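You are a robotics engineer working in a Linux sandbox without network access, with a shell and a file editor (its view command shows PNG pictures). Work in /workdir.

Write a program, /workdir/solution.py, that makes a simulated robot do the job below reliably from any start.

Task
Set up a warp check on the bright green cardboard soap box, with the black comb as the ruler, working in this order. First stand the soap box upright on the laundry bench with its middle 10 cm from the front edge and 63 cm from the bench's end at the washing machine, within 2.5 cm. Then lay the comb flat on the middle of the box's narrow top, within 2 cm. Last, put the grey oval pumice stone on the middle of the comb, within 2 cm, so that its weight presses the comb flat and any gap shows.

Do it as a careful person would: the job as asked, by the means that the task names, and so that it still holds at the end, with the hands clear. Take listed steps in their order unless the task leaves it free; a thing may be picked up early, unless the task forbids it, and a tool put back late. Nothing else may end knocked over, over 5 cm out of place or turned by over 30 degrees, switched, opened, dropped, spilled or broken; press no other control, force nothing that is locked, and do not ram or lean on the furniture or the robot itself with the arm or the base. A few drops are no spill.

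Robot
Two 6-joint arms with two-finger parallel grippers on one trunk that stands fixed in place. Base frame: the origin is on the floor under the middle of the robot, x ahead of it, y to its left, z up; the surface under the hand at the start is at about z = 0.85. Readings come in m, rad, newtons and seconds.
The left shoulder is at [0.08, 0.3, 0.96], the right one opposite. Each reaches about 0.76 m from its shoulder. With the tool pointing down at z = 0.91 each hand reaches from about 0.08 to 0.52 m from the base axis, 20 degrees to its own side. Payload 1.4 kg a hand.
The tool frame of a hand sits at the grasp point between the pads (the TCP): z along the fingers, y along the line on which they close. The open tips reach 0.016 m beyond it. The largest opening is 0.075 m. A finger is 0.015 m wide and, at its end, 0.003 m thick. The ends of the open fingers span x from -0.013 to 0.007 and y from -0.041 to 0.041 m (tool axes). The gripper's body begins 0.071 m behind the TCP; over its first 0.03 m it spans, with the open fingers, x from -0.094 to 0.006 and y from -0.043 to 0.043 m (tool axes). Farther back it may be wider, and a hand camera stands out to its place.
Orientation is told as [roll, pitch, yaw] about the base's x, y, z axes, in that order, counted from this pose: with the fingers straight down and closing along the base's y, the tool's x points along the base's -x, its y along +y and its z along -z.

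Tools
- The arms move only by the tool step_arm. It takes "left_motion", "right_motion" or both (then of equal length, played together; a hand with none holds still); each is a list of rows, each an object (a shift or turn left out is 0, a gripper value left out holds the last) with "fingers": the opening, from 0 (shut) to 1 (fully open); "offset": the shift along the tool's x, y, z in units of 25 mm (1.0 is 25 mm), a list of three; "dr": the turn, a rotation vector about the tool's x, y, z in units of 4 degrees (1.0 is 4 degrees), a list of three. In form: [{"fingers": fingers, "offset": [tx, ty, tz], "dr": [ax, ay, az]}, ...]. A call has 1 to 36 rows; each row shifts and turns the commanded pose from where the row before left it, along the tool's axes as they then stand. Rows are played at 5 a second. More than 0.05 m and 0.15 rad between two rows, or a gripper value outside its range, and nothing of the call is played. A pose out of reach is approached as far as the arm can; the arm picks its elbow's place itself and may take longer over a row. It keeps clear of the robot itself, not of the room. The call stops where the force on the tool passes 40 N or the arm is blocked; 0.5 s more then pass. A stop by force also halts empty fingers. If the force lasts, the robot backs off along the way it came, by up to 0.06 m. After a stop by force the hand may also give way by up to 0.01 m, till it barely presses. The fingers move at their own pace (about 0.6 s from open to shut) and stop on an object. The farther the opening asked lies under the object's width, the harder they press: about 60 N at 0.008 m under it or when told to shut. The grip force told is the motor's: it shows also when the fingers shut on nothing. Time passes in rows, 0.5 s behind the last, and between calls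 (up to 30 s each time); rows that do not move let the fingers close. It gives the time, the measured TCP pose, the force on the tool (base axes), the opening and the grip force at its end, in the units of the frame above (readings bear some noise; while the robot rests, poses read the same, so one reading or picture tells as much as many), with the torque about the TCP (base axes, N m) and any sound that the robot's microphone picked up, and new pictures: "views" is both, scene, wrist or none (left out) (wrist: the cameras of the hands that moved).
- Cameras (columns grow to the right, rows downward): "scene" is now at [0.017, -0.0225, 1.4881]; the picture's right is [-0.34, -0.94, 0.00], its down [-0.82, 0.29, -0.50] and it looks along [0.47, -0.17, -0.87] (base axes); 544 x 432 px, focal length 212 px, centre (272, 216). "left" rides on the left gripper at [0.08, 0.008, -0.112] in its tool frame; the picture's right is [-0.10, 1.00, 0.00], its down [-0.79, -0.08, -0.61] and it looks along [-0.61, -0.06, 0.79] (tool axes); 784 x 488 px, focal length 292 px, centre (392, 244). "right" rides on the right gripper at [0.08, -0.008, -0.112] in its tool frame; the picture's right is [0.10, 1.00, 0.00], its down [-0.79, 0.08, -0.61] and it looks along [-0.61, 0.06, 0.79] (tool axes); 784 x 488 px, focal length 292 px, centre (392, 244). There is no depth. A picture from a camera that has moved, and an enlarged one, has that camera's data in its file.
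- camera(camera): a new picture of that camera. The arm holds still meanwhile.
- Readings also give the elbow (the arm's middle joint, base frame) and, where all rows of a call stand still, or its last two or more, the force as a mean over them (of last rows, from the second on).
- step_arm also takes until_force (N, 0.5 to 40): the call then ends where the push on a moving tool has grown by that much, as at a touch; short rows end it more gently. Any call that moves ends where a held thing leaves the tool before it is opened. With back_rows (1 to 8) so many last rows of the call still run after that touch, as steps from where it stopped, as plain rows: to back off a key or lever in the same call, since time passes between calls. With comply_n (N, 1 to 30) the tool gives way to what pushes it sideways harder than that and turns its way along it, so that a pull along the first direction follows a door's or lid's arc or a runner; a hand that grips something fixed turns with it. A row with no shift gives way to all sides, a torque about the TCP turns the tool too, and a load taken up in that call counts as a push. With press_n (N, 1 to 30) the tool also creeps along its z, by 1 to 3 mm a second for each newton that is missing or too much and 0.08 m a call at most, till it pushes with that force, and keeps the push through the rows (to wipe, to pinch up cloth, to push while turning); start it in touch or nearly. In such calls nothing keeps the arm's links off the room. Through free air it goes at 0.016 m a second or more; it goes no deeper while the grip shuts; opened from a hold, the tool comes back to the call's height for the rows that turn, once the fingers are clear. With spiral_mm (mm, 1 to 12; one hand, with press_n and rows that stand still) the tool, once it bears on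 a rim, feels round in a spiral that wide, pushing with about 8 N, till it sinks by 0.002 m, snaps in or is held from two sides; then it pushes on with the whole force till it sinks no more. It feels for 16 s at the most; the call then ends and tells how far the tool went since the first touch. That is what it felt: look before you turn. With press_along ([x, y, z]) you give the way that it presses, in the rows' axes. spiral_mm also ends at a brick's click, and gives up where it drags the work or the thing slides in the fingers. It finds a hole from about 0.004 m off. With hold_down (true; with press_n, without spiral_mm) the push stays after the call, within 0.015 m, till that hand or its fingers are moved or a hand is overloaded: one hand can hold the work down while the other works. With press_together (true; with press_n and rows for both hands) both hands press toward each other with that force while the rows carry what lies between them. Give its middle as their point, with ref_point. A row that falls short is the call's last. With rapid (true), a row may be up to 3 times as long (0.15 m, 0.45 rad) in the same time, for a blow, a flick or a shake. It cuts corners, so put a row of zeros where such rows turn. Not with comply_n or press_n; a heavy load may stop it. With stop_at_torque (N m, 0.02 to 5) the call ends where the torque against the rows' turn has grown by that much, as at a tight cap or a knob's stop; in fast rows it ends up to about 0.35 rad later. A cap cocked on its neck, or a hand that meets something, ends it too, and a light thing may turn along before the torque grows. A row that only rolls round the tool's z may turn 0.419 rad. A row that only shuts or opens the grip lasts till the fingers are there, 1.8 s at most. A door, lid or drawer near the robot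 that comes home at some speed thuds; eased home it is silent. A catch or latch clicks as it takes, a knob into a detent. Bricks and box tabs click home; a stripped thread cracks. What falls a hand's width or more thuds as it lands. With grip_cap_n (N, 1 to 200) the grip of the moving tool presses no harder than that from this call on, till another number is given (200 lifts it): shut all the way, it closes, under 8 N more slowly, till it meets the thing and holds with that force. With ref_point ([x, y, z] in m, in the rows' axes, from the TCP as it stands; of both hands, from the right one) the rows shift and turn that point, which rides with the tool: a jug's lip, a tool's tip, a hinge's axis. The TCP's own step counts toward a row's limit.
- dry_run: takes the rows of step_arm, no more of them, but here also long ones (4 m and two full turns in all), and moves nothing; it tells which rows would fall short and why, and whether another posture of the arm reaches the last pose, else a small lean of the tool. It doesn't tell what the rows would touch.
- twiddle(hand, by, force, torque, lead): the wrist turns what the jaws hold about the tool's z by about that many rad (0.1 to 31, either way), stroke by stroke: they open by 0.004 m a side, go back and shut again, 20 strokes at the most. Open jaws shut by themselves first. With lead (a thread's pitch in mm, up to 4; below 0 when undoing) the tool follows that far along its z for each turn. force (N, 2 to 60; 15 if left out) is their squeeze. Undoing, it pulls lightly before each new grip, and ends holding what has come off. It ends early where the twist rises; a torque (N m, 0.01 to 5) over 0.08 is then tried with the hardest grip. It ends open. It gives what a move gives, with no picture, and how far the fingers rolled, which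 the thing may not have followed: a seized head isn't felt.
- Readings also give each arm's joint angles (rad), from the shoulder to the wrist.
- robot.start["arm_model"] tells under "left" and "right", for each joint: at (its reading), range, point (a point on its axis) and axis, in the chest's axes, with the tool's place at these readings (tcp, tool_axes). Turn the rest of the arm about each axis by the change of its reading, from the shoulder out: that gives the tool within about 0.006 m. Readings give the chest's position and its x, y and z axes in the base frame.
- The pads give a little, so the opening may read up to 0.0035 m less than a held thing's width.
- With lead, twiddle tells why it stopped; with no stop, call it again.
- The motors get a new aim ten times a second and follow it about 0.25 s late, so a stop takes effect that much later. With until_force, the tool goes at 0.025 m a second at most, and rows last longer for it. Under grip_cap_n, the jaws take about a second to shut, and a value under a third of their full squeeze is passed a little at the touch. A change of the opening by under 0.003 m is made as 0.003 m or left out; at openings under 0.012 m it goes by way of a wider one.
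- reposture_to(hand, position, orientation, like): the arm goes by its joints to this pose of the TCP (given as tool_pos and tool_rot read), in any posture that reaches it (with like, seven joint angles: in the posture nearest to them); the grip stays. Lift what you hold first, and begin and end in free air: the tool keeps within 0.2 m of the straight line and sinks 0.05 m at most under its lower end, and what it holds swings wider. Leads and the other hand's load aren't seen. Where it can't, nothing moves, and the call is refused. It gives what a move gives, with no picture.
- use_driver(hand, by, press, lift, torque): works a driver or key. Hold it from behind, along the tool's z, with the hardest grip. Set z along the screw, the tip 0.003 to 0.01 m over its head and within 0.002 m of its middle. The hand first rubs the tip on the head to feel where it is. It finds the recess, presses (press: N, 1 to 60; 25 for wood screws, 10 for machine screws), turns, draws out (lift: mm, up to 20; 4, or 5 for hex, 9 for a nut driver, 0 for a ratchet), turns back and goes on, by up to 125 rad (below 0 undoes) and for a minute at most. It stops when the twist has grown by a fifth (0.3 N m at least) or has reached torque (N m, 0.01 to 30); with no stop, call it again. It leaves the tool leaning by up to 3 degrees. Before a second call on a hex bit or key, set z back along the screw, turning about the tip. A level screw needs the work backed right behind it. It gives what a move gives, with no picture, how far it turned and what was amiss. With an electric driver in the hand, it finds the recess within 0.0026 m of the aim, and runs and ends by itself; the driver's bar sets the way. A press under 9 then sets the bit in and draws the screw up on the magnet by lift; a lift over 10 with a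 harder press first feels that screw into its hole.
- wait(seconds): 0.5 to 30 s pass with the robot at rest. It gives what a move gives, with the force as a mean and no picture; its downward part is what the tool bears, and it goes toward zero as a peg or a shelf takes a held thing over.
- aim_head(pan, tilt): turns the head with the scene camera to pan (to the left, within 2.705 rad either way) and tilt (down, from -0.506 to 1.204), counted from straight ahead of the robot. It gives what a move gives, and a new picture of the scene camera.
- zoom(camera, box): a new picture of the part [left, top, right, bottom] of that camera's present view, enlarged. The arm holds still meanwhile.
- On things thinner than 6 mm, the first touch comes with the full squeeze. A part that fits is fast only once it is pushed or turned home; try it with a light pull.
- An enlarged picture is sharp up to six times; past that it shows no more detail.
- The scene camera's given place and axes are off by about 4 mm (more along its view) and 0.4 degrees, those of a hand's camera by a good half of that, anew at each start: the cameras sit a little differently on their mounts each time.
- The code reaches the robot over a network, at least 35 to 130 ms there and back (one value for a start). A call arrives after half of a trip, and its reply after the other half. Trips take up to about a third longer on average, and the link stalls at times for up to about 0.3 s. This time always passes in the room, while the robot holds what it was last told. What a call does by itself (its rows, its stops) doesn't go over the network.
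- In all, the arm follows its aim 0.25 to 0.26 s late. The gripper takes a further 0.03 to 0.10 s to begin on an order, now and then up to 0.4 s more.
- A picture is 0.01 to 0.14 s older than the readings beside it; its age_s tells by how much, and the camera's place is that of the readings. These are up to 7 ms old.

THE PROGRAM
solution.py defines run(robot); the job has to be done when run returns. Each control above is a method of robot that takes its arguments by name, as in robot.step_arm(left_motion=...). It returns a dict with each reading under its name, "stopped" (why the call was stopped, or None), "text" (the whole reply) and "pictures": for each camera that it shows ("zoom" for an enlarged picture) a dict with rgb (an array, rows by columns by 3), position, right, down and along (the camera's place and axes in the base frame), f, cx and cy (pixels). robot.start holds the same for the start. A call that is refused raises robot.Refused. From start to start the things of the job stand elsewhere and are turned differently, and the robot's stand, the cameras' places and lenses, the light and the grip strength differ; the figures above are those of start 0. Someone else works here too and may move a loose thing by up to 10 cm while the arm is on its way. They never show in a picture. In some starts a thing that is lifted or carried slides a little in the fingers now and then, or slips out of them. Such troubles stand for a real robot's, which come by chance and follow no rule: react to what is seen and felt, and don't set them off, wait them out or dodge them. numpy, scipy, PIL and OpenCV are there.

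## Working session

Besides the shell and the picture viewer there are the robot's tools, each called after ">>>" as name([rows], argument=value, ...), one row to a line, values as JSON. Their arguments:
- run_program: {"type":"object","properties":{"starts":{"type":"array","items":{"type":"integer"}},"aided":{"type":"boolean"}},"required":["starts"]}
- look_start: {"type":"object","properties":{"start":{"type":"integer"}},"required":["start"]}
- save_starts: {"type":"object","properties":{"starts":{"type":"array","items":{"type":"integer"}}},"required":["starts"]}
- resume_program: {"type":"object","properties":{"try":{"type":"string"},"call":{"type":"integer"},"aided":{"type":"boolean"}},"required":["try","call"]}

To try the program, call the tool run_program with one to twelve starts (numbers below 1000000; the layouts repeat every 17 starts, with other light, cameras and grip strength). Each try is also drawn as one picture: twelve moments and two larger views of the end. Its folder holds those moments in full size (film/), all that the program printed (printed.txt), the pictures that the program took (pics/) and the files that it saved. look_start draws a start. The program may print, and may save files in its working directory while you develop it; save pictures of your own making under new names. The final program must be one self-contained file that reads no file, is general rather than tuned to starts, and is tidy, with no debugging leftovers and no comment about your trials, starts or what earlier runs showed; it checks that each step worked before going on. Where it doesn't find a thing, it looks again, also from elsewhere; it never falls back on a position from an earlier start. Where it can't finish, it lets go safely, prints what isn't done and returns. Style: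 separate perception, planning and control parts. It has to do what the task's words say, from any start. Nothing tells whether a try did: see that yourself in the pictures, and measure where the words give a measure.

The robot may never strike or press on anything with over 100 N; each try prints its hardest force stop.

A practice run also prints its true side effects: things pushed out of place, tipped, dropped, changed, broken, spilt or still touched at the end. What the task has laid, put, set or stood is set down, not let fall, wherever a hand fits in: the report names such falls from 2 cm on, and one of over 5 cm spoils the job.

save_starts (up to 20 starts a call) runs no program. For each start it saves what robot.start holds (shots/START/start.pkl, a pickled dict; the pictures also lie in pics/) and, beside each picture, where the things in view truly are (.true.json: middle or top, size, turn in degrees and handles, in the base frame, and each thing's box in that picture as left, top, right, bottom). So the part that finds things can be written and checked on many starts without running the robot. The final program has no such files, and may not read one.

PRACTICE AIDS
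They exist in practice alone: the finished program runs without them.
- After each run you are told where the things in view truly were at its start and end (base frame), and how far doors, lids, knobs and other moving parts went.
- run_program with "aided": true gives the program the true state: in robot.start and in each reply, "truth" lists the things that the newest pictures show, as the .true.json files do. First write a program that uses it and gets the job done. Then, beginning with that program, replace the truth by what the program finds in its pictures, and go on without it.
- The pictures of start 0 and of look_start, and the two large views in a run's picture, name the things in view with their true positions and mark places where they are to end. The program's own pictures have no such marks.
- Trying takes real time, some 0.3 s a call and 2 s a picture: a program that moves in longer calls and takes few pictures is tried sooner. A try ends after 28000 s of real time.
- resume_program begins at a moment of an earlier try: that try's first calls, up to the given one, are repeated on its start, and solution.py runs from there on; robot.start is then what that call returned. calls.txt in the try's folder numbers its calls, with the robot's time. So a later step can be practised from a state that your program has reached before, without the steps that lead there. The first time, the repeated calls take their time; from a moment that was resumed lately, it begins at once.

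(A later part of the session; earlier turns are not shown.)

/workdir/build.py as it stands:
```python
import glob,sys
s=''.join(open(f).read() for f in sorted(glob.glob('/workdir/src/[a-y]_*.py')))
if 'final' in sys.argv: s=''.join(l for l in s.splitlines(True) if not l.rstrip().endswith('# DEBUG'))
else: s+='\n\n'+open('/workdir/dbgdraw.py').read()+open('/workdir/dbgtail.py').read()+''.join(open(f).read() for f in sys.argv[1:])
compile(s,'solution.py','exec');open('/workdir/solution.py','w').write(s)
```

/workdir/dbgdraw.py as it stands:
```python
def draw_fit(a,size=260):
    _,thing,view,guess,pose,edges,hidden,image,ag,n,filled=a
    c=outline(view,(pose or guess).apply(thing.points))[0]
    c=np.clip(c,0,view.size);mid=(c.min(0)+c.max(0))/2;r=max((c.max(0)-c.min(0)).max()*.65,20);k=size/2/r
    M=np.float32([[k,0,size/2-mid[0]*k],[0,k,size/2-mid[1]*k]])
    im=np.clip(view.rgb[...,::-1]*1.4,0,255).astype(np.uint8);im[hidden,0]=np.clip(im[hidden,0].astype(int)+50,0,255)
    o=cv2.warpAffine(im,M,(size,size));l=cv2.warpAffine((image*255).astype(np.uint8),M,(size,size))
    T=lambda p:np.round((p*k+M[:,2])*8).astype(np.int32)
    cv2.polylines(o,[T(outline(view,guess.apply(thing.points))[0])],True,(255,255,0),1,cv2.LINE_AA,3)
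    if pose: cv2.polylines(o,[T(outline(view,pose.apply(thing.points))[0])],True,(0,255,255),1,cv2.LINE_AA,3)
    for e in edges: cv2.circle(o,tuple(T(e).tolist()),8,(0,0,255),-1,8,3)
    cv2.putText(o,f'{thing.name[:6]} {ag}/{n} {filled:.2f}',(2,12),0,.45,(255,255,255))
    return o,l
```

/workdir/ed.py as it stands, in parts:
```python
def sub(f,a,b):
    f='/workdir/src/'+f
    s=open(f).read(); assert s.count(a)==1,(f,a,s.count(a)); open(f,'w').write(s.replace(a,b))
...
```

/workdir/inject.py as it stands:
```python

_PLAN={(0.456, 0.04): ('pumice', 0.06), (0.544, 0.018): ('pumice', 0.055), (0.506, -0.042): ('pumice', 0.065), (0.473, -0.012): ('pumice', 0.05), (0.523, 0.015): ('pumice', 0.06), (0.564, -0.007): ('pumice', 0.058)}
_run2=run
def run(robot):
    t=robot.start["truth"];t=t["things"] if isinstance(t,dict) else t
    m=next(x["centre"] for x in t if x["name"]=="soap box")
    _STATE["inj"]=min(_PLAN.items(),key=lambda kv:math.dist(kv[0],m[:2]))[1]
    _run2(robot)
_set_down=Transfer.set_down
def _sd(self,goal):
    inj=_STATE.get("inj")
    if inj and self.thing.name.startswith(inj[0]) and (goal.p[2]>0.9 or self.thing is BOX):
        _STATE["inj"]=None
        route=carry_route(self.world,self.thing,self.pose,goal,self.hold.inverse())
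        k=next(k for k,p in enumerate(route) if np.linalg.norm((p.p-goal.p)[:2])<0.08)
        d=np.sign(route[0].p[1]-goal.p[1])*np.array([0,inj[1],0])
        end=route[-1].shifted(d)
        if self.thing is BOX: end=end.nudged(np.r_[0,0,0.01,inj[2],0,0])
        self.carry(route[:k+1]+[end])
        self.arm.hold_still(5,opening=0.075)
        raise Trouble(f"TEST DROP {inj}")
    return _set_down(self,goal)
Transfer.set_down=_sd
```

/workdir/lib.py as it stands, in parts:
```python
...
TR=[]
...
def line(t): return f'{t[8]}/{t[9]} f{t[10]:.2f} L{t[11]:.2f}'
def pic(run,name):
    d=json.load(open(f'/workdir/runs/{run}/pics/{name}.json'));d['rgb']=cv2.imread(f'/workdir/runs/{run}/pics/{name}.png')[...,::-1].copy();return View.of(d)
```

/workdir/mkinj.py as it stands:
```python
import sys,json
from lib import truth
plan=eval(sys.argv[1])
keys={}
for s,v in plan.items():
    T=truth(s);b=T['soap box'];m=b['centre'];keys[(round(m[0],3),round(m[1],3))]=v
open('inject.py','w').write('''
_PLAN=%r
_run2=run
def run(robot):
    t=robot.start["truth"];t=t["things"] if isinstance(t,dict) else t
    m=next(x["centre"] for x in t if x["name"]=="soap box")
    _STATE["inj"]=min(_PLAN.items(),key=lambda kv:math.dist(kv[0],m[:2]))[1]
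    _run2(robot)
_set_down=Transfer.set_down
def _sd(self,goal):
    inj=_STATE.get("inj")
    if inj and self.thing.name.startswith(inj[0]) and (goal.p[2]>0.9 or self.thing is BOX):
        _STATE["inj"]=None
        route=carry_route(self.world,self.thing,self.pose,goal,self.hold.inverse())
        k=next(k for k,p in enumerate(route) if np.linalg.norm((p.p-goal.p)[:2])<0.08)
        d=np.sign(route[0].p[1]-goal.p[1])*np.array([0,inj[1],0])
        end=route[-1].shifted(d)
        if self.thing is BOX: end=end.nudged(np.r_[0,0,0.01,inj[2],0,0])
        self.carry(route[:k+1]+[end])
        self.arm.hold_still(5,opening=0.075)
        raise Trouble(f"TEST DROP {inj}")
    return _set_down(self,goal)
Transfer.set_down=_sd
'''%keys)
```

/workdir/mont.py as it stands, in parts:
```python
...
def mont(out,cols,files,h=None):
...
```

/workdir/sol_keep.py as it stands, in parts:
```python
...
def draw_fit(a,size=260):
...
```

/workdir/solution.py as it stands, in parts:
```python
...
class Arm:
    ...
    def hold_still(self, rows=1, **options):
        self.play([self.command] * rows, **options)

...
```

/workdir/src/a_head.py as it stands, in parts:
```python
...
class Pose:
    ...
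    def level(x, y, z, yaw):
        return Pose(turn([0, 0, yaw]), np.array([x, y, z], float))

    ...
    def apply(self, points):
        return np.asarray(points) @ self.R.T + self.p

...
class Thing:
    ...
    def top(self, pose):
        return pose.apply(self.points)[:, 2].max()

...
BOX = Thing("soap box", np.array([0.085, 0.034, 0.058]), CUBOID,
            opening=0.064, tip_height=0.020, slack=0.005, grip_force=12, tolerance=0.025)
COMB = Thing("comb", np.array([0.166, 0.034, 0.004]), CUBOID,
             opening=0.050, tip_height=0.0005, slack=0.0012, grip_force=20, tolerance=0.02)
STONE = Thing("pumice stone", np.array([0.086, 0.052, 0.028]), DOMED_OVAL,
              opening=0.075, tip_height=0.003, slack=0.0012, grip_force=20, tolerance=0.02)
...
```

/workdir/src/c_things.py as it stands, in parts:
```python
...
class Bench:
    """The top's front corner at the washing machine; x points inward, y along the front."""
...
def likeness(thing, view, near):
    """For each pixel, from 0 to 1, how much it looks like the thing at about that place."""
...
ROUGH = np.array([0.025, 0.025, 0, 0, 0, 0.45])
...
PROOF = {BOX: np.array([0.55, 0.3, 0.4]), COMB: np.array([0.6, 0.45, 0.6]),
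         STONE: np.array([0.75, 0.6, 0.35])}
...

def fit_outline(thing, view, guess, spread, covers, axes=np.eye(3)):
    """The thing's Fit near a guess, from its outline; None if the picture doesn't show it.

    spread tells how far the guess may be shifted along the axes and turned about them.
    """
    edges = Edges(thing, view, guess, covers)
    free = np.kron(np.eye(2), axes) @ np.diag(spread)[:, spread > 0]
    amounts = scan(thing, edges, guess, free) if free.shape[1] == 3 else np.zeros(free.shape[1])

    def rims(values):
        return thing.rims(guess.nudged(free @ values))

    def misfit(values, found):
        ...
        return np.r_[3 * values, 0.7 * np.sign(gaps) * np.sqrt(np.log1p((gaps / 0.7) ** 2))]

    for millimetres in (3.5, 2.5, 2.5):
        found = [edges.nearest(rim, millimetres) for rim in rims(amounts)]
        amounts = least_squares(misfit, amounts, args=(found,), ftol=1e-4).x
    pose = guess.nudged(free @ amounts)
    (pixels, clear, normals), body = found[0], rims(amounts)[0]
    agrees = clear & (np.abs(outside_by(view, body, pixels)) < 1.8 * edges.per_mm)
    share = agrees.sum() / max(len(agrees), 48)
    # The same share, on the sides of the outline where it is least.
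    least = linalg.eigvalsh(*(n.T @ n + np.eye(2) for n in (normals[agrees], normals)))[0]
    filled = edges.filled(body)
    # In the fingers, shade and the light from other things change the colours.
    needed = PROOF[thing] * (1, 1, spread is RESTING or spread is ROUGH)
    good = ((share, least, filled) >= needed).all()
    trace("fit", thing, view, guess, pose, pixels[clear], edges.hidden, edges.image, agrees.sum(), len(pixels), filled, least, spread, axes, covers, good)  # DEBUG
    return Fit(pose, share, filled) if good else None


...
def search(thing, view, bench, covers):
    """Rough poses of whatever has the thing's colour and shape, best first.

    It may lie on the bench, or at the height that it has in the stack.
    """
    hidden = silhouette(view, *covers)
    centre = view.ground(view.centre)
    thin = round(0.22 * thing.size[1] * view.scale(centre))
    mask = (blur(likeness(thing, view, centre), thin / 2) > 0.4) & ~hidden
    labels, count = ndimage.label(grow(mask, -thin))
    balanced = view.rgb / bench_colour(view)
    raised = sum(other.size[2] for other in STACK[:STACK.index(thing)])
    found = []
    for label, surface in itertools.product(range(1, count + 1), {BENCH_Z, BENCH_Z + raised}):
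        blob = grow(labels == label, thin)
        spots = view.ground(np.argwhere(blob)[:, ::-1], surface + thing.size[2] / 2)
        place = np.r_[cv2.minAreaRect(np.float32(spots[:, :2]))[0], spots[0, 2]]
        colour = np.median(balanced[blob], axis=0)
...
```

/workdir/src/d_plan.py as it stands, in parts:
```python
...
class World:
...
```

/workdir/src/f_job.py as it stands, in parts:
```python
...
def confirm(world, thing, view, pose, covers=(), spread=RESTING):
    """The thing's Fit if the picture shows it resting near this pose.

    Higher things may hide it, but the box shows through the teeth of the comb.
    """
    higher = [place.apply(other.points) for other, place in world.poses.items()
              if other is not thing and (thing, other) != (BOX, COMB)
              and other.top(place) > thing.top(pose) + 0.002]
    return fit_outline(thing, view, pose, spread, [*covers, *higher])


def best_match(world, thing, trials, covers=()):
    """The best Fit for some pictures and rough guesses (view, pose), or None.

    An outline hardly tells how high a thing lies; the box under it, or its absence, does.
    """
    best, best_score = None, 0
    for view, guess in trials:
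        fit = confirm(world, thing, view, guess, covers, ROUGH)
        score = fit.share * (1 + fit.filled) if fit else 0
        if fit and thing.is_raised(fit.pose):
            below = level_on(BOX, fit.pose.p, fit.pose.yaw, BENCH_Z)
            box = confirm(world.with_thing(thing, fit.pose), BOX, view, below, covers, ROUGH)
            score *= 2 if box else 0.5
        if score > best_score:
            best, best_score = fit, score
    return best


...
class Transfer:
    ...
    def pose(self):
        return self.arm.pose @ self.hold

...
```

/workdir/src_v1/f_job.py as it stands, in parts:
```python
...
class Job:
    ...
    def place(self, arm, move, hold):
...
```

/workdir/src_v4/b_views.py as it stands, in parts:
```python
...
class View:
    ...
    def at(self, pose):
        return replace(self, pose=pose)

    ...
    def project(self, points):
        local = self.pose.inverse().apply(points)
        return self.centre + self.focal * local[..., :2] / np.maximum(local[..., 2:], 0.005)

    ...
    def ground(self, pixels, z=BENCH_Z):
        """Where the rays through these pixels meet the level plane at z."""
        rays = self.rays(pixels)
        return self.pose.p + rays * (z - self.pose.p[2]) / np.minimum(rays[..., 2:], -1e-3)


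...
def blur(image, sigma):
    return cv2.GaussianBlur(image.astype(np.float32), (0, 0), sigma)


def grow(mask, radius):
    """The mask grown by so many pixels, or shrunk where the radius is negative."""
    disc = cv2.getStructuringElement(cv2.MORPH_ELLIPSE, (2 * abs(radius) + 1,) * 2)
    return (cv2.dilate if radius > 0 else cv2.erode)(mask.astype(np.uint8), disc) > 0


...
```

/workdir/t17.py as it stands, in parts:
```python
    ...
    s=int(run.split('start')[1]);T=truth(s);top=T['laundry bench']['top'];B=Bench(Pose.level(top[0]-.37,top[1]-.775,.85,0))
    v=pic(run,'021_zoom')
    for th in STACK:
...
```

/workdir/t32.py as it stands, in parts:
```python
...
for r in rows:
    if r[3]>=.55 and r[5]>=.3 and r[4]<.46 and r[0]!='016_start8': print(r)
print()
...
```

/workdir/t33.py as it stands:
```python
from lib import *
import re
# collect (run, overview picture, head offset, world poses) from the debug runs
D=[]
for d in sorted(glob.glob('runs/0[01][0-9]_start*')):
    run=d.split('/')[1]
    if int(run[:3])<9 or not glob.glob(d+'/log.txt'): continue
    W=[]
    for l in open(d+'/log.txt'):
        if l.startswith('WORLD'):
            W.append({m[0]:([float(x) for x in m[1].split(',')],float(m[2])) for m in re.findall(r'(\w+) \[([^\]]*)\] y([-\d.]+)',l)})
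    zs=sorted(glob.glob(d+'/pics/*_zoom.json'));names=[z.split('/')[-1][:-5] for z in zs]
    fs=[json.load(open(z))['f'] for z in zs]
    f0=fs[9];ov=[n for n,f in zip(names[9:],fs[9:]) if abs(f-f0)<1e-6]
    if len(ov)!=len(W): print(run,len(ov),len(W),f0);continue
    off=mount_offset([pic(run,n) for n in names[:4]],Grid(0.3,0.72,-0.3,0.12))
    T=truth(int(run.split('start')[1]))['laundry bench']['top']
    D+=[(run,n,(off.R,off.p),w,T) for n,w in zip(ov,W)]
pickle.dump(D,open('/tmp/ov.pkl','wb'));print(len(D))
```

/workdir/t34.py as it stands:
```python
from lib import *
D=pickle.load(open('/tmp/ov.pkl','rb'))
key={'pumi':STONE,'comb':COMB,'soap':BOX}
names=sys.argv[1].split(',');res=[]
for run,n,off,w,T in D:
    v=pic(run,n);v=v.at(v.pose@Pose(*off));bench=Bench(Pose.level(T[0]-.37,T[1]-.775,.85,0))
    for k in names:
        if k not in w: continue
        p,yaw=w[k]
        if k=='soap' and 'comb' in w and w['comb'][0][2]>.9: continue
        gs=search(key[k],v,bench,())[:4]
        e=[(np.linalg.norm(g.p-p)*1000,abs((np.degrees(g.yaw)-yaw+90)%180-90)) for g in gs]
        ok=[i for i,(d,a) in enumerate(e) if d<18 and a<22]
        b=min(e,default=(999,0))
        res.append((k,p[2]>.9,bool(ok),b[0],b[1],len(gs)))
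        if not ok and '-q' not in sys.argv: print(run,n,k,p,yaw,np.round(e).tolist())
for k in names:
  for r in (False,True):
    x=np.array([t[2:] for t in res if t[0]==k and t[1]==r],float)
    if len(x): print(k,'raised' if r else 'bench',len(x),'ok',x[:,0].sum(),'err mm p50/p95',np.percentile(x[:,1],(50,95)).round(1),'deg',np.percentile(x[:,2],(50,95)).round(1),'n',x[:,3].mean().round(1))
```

```bash
cd /workdir && python3 - <<'E'
from ed import *
sub('c_things.py','''    mask = (blur(likeness(thing, view, centre), thin / 2) > 0.4) & ~hidden
''','''    image = likeness(thing, view, centre)
    if thing is STONE:
        image *= likeness(COMB, view, centre) < 0.7
    mask = (blur(image, thin / 2) > 0.4) & ~hidden
''')
E
timeout 550 python3 t34.py pumi | cut -c1-170 | tail -50; python3 - <<'E'
import sys;sys.argv=['x']
from lib import *
a=[];b=[]
for run,n,p in (('016_start61','116_zoom',(.39,-.05,.86)),('016_start0','129_zoom',(.44,-.09,.86)),('012_start49','021_zoom',(.44,.38,.86)),('016_start13','021_zoom',(.566,.28,.86)),('016_start8','186_zoom',(.49,-.08,.86))):
    v=pic(run,n);c=v.ground(v.centre);u,w=v.project(np.array(p)).astype(int)
    cut=lambda im:cv2.resize(im[w-45:w+45,u-45:u+45],(270,270),interpolation=cv2.INTER_NEAREST)
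    a.append(cut(v.rgb[...,::-1].copy()));L=likeness(STONE,v,c);b.append(cut(np.uint8(np.dstack([L,L*(likeness(COMB,v,c)<.7),L*(likeness(COMB,v,c)<.7)])*255)))
mont('v/a.png',5,a+b)
E
```

```text
009_start11 021_zoom pumi [0.5815, 0.2867, 0.864] 0.2 [[4.0, 24.0], [89.0, 24.0]]
009_start11 050_zoom pumi [0.5815, 0.2868, 0.864] -0.4 [[3.0, 24.0], [88.0, 30.0]]
009_start13 021_zoom pumi [0.5661, 0.2818, 0.864] -0.4 [[3.0, 24.0], [87.0, 36.0], [87.0, 12.0], [87.0, 72.0]]
009_start13 055_zoom pumi [0.5662, 0.2817, 0.864] 0.0 [[3.0, 24.0], [87.0, 42.0], [87.0, 18.0], [87.0, 72.0]]
009_start13 082_zoom pumi [0.5661, 0.2817, 0.864] -0.3 [[3.0, 24.0], [87.0, 42.0], [87.0, 12.0], [87.0, 72.0]]
010_start24 139_zoom pumi [0.4729, 0.3258, 0.864] 0.0 [[4.0, 24.0], [84.0, 36.0], [84.0, 78.0]]
011_start28 092_zoom pumi [0.5834, 0.2883, 0.864] 0.4 [[3.0, 24.0], [89.0, 18.0]]
011_start32 078_zoom pumi [0.4384, 0.3815, 0.864] 0.3 [[4.0, 24.0], [83.0, 24.0], [83.0, 30.0]]
012_start45 061_zoom pumi [0.5852, 0.2883, 0.864] 0.1 [[2.0, 24.0], [88.0, 24.0]]
012_start49 021_zoom pumi [0.439, 0.3806, 0.864] 0.3 [[4.0, 30.0], [83.0, 42.0], [83.0, 48.0], [83.0, 66.0]]
012_start49 051_zoom pumi [0.439, 0.3806, 0.864] 0.3 [[5.0, 24.0], [83.0, 48.0], [83.0, 30.0], [83.0, 42.0]]
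012_start49 077_zoom pumi [0.439, 0.3806, 0.864] 0.2 [[4.0, 30.0], [83.0, 42.0], [83.0, 66.0]]
016_start13 021_zoom pumi [0.5661, 0.2816, 0.864] 0.3 [[4.0, 24.0], [87.0, 36.0], [87.0, 12.0], [87.0, 72.0]]
016_start13 050_zoom pumi [0.5662, 0.2815, 0.864] 0.0 [[4.0, 24.0], [87.0, 12.0], [87.0, 78.0]]
016_start13 075_zoom pumi [0.5662, 0.2815, 0.864] -0.1 [[4.0, 24.0], [88.0, 24.0]]
016_start5 119_zoom pumi [0.4464, -0.1075, 0.864] -66.4 [[25.0, 72.0], [89.0, 72.0]]
016_start61 116_zoom pumi [0.3958, -0.0451, 0.864] -30.4 [[14.0, 48.0], [79.0, 42.0]]
016_start8 051_zoom pumi [0.5033, 0.2136, 0.864] 0.2 [[2.0, 24.0], [80.0, 18.0]]
pumi bench 319 ok 301.0 err mm p50/p95 [2.4 4. ] deg [ 6.2 23.7] n 2.6
pumi raised 62 ok 62.0 err mm p50/p95 [2.1 6.9] deg [ 5.4 11.6] n 2.0
```

View /workdir/v/a.png

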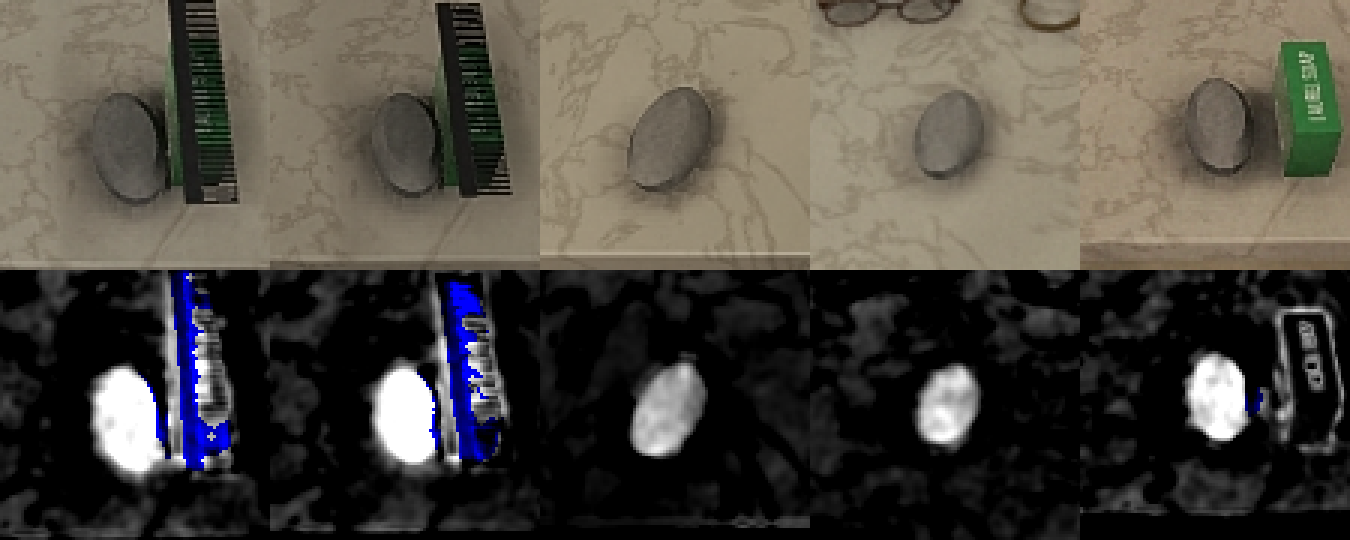

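```bash
cd /workdir && for g in 1 2; do sed "s/^D=pickle/import lib;lib.GG=$g;exec(open('src\/c_things.py').read().replace('grow(labels == label, thin)','grow(labels == label, thin+$g)'))\nD=pickle/" t34.py > /tmp/t34_$g.py; (PYTHONPATH=. timeout 560 python3 /tmp/t34_$g.py pumi,comb,soap -q > /tmp/a$g.txt 2>&1 &) ; done; sleep 240; cat /tmp/a1.txt /tmp/a2.txt
```

```text
Traceback (most recent call last):
  File "/tmp/t34_1.py", line 1, in <module>
    from lib import *
  File "/workdir/lib.py", line 2, in <module>
    from mont import mont
  File "/workdir/mont.py", line 1, in <module>
    import sys,cv2,numpy as np
ModuleNotFoundError: No module named 'cv2'
Traceback (most recent call last):
  File "/tmp/t34_2.py", line 1, in <module>
    from lib import *
  File "/workdir/lib.py", line 2, in <module>
    from mont import mont
  File "/workdir/mont.py", line 1, in <module>
    import sys,cv2,numpy as np
ModuleNotFoundError: No module named 'cv2'
```

```bash
cd /workdir; for g in 1 2; do sed "s/^D=pickle/exec(open('src\/c_things.py').read().replace('grow(labels == label, thin)','grow(labels == label, thin+$g)'))\nD=pickle/" t34.py > t34_$g.py; done; (timeout 560 python3 t34_1.py pumi,comb,soap -q > /tmp/a1.txt 2>&1 & timeout 560 python3 t34_2.py pumi,comb,soap -q > /tmp/a2.txt 2>&1; wait); cat /tmp/a1.txt /tmp/a2.txt
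```

```text
pumi bench 319 ok 316.0 err mm p50/p95 [2.2 3.9] deg [ 4.3 12.2] n 2.4
pumi raised 62 ok 62.0 err mm p50/p95 [2.  6.7] deg [4.6 7. ] n 2.2
comb bench 174 ok 167.0 err mm p50/p95 [ 1.6 13.6] deg [0.1 1.2] n 2.0
comb raised 207 ok 143.0 err mm p50/p95 [  2.4 999. ] deg [0.3 5.4] n 1.5
soap bench 174 ok 169.0 err mm p50/p95 [4.6 7.6] deg [0.4 6.4] n 1.1
pumi bench 319 ok 317.0 err mm p50/p95 [2.1 3.8] deg [0.5 6.3] n 2.4
pumi raised 62 ok 62.0 err mm p50/p95 [1.8 6.5] deg [ 5.  11.6] n 2.8
comb bench 174 ok 167.0 err mm p50/p95 [ 1.4 14. ] deg [0.1 1.3] n 2.0
comb raised 207 ok 143.0 err mm p50/p95 [  2. 999.] deg [ 0.4 11.6] n 1.7
soap bench 174 ok 169.0 err mm p50/p95 [4.8 7.9] deg [6.2 6.9] n 1.2
```

```bash
cd /workdir && rm t34_1.py t34_2.py && python3 - <<'E'
from ed import *
sub('c_things.py','''    image = likeness(thing, view, centre)
    if thing is STONE:
        image *= likeness(COMB, view, centre) < 0.7
''','''    image, rim = likeness(thing, view, centre), 0
    if thing is STONE:
        # The darkest greys may be the comb's, so the stone's patch lacks its shaded rim.
        image, rim = image * (likeness(COMB, view, centre) < 0.7), round(thin / 3)
''')
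sub('c_things.py','grow(labels == label, thin)','grow(labels == label, thin + rim)')
sub('c_things.py','''def fit_outline(thing, view, guess, spread, covers, axes=np.eye(3)):
    """The thing's Fit near a guess, from its outline; None if the picture doesn't show it.

    spread tells how far the guess may be shifted along the axes and turned about them.
''','''def fit_outline(thing, view, guess, spread, covers, axes=np.eye(3), rigour=1.0):
    """The thing's Fit near a guess, from its outline; None if the picture doesn't show it.

    spread tells how far the guess may be shifted along the axes and turned about them,
    and rigour how much of the usual proof is asked for.
''')
sub('c_things.py','needed = PROOF[thing] * (1, 1,','needed = rigour * PROOF[thing] * (1, 1,')
cut('f_job.py','''    Higher things may hide it''','''

def best_match''','''    Higher things may hide it, but the box shows, if weakly, through the teeth of the comb.
    """
    higher = {other: place.apply(other.points) for other, place in world.poses.items()
              if other is not thing and other.top(place) > thing.top(pose) + 0.002}
    veiled = thing is BOX and higher.pop(COMB, None) is not None
    return fit_outline(thing, view, pose, spread, [*covers, *higher.values()],
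                       rigour=0.6 if veiled else 1.0)
''')
E
cat > t35.py <<'E'
from lib import *
D={(r,n):(o,w,T) for r,n,o,w,T in pickle.load(open('/tmp/ov.pkl','rb'))}
for run,n in (('016_start5','119_zoom'),('016_start61','116_zoom'),('016_start0','129_zoom')):
    off,w,T=D[run,n];C=lambda n:(lambda v:v.at(v.pose@Pose(*off)))(pic(run,n))
    world=World(Bench(Pose.level(T[0]-.37,T[1]-.775,.85,0)),{t:Pose.level(*w[k][0],np.radians(w[k][1])) for k,t in (('comb',COMB),('soap',BOX))},[])
    gs=search(STONE,C(n),world.bench,())[:4];v=C('%03d_zoom'%(int(n[:3])+2));TR.clear()
    f=best_match(world,STONE,[(v,g) for g in gs])
    print(run,[(g.p.round(3).tolist(),round(np.degrees(g.yaw))) for g in gs],f and (f.pose.p.round(4),round(np.degrees(f.pose.yaw))),[(t[1].name[:4],line(t),t[-1]) for t in TR])
    o=[draw_fit(t[:11])[0] for t in TR if t[1] is STONE];cv2.imwrite(f'v/{run}.png',np.hstack(o[:2]))
mont('v/a.png',3,[f'v/016_start{s}.png' for s in (5,61,0)])
E
python3 t35.py; grep WORLD runs/016_start5/log.txt | cut -c1-60 | sed -n 5,7p
```

```text
016_start5 [([0.426, -0.094, 0.864], 0), ([0.387, -0.085, 0.926], 6)] (array([ 0.4271, -0.0962,  0.864 ]), 2) [('pumi', '91/102 f0.89 L0.85', np.True_), ('pumi', '79/120 f0.74 L0.65', np.False_)]
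016_start61 [([0.347, -0.039, 0.926], 12), ([0.382, -0.043, 0.864], 12), ([0.592, -0.647, 0.926], -54)] None [('pumi', '82/120 f0.74 L0.56', np.False_), ('pumi', '77/108 f0.88 L0.64', np.False_), ('pumi', '0/0 f0.00 L1.00', np.False_)]
016_start0 [([0.398, -0.085, 0.926], 0), ([0.438, -0.094, 0.864], -6)] (array([ 0.4386, -0.0939,  0.864 ]), 2) [('pumi', '71/120 f0.76 L0.51', np.False_), ('pumi', '74/87 f0.95 L0.75', np.True_)]
WORLD pumi [0.4464, -0.1075, 0.864] y-66.4 miss inf; comb [0
WORLD pumi [0.429, -0.0979, 0.864] y-3.3 miss inf; comb [0.4
WORLD pumi [0.4289, -0.0973, 0.864] y-3.9 miss inf; comb [0.
```

View /workdir/v/a.png

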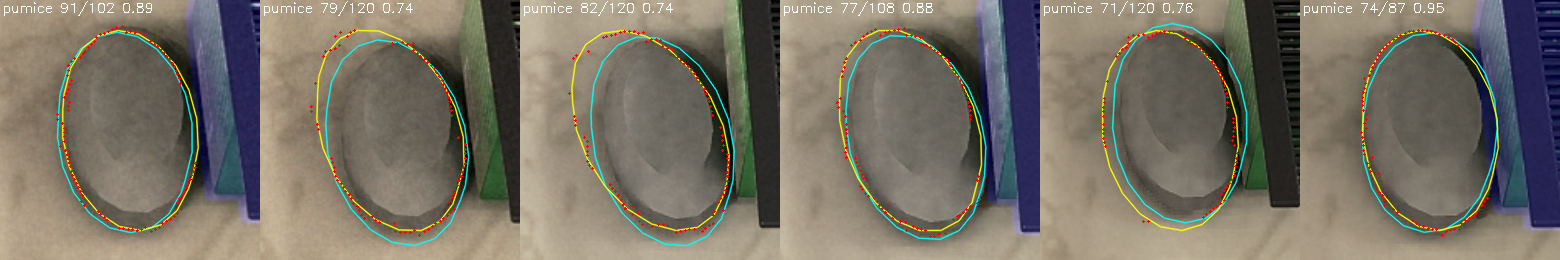

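```bash
cd /workdir && python3 - <<'E'
from ed import *
cut('f_job.py','''    Higher things may hide it''','''

def best_match''','''    Higher things may hide it. Two things show only weakly: the box through the teeth of the
    comb, and the stone in the shade of the box.
    """
    higher = {other: place.apply(other.points) for other, place in world.poses.items()
              if other is not thing and other.top(place) > thing.top(pose) + 0.002}
    rigour = 1.0
    if thing is BOX and higher.pop(COMB, None) is not None:
        rigour = 0.6
    elif thing is STONE and BOX in higher and math.dist(world.poses[BOX].p, pose.p) < 0.08:
        rigour = 0.85
    return fit_outline(thing, view, pose, spread, [*covers, *higher.values()], rigour=rigour)
''')
sub('c_things.py','share = agrees.sum() / max(len(agrees), 48)','share = agrees.sum() / max(len(agrees), 72 if spread is ROUGH else 48)')
E
python3 t35.py | cut -c1-200
python3 mkinj.py "{10:('pumice',0.055),1:('pumice',-0.055),2:('pumice',0.047),7:('pumice',-0.06),11:('pumice',0.05),14:('comb',0.045),15:('comb',0.02),6:('pumice',0.04)}" && python3 build.py inject.py && grep -c "TEST DROP" solution.py
```

```text
016_start5 [([0.426, -0.094, 0.864], 0), ([0.387, -0.085, 0.926], 6)] (array([ 0.4271, -0.0962,  0.864 ]), 2) [('pumi', '91/102 f0.89 L0.85', np.True_), ('pumi', '79/120 f0.74 L0.65', np.False_)]
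016_start61 [([0.347, -0.039, 0.926], 12), ([0.382, -0.043, 0.864], 12), ([0.592, -0.647, 0.926], -54)] (array([ 0.3849, -0.0408,  0.864 ]), 16) [('pumi', '82/120 f0.74 L0.56', np.False_), ('pumi', '7
016_start0 [([0.398, -0.085, 0.926], 0), ([0.438, -0.094, 0.864], -6)] (array([ 0.4386, -0.0939,  0.864 ]), 2) [('pumi', '71/120 f0.76 L0.51', np.False_), ('pumi', '74/87 f0.95 L0.75', np.True_)]
1
```

```bash
cd /workdir && python3 - <<'E'
s=open('mkinj.py').read()
s=s.replace('''        _STATE["inj"]=None
        route=''','''        route=''').replace('''        self.arm.hold_still(5''','''        _STATE["inj"]=None
        self.arm.hold_still(5''')
open('mkinj.py','w').write(s)
E
python3 mkinj.py "{10:('pumice',0.055),1:('pumice',-0.055),2:('pumice',0.047),7:('pumice',-0.06),11:('pumice',0.05),14:('comb',0.045),15:('comb',0.02),6:('pumice',0.04)}" && python3 build.py inject.py && tail -18 solution.py
```

```text
    m=next(x["centre"] for x in t if x["name"]=="soap box")
    _STATE["inj"]=min(_PLAN.items(),key=lambda kv:math.dist(kv[0],m[:2]))[1]
    _run2(robot)
_set_down=Transfer.set_down
def _sd(self,goal):
    inj=_STATE.get("inj")
    if inj and self.thing.name.startswith(inj[0]) and (goal.p[2]>0.9 or self.thing is BOX):
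        route=carry_route(self.world,self.thing,self.pose,goal,self.hold.inverse())
        k=next(k for k,p in enumerate(route) if np.linalg.norm((p.p-goal.p)[:2])<0.08)
        d=np.sign(route[0].p[1]-goal.p[1])*np.array([0,inj[1],0])
        end=route[-1].shifted(d)
        if self.thing is BOX: end=end.nudged(np.r_[0,0,0.01,inj[2],0,0])
        self.carry(route[:k+1]+[end])
        _STATE["inj"]=None
        self.arm.hold_still(5,opening=0.075)
        raise Trouble(f"TEST DROP {inj}")
    return _set_down(self,goal)
Transfer.set_down=_sd
```

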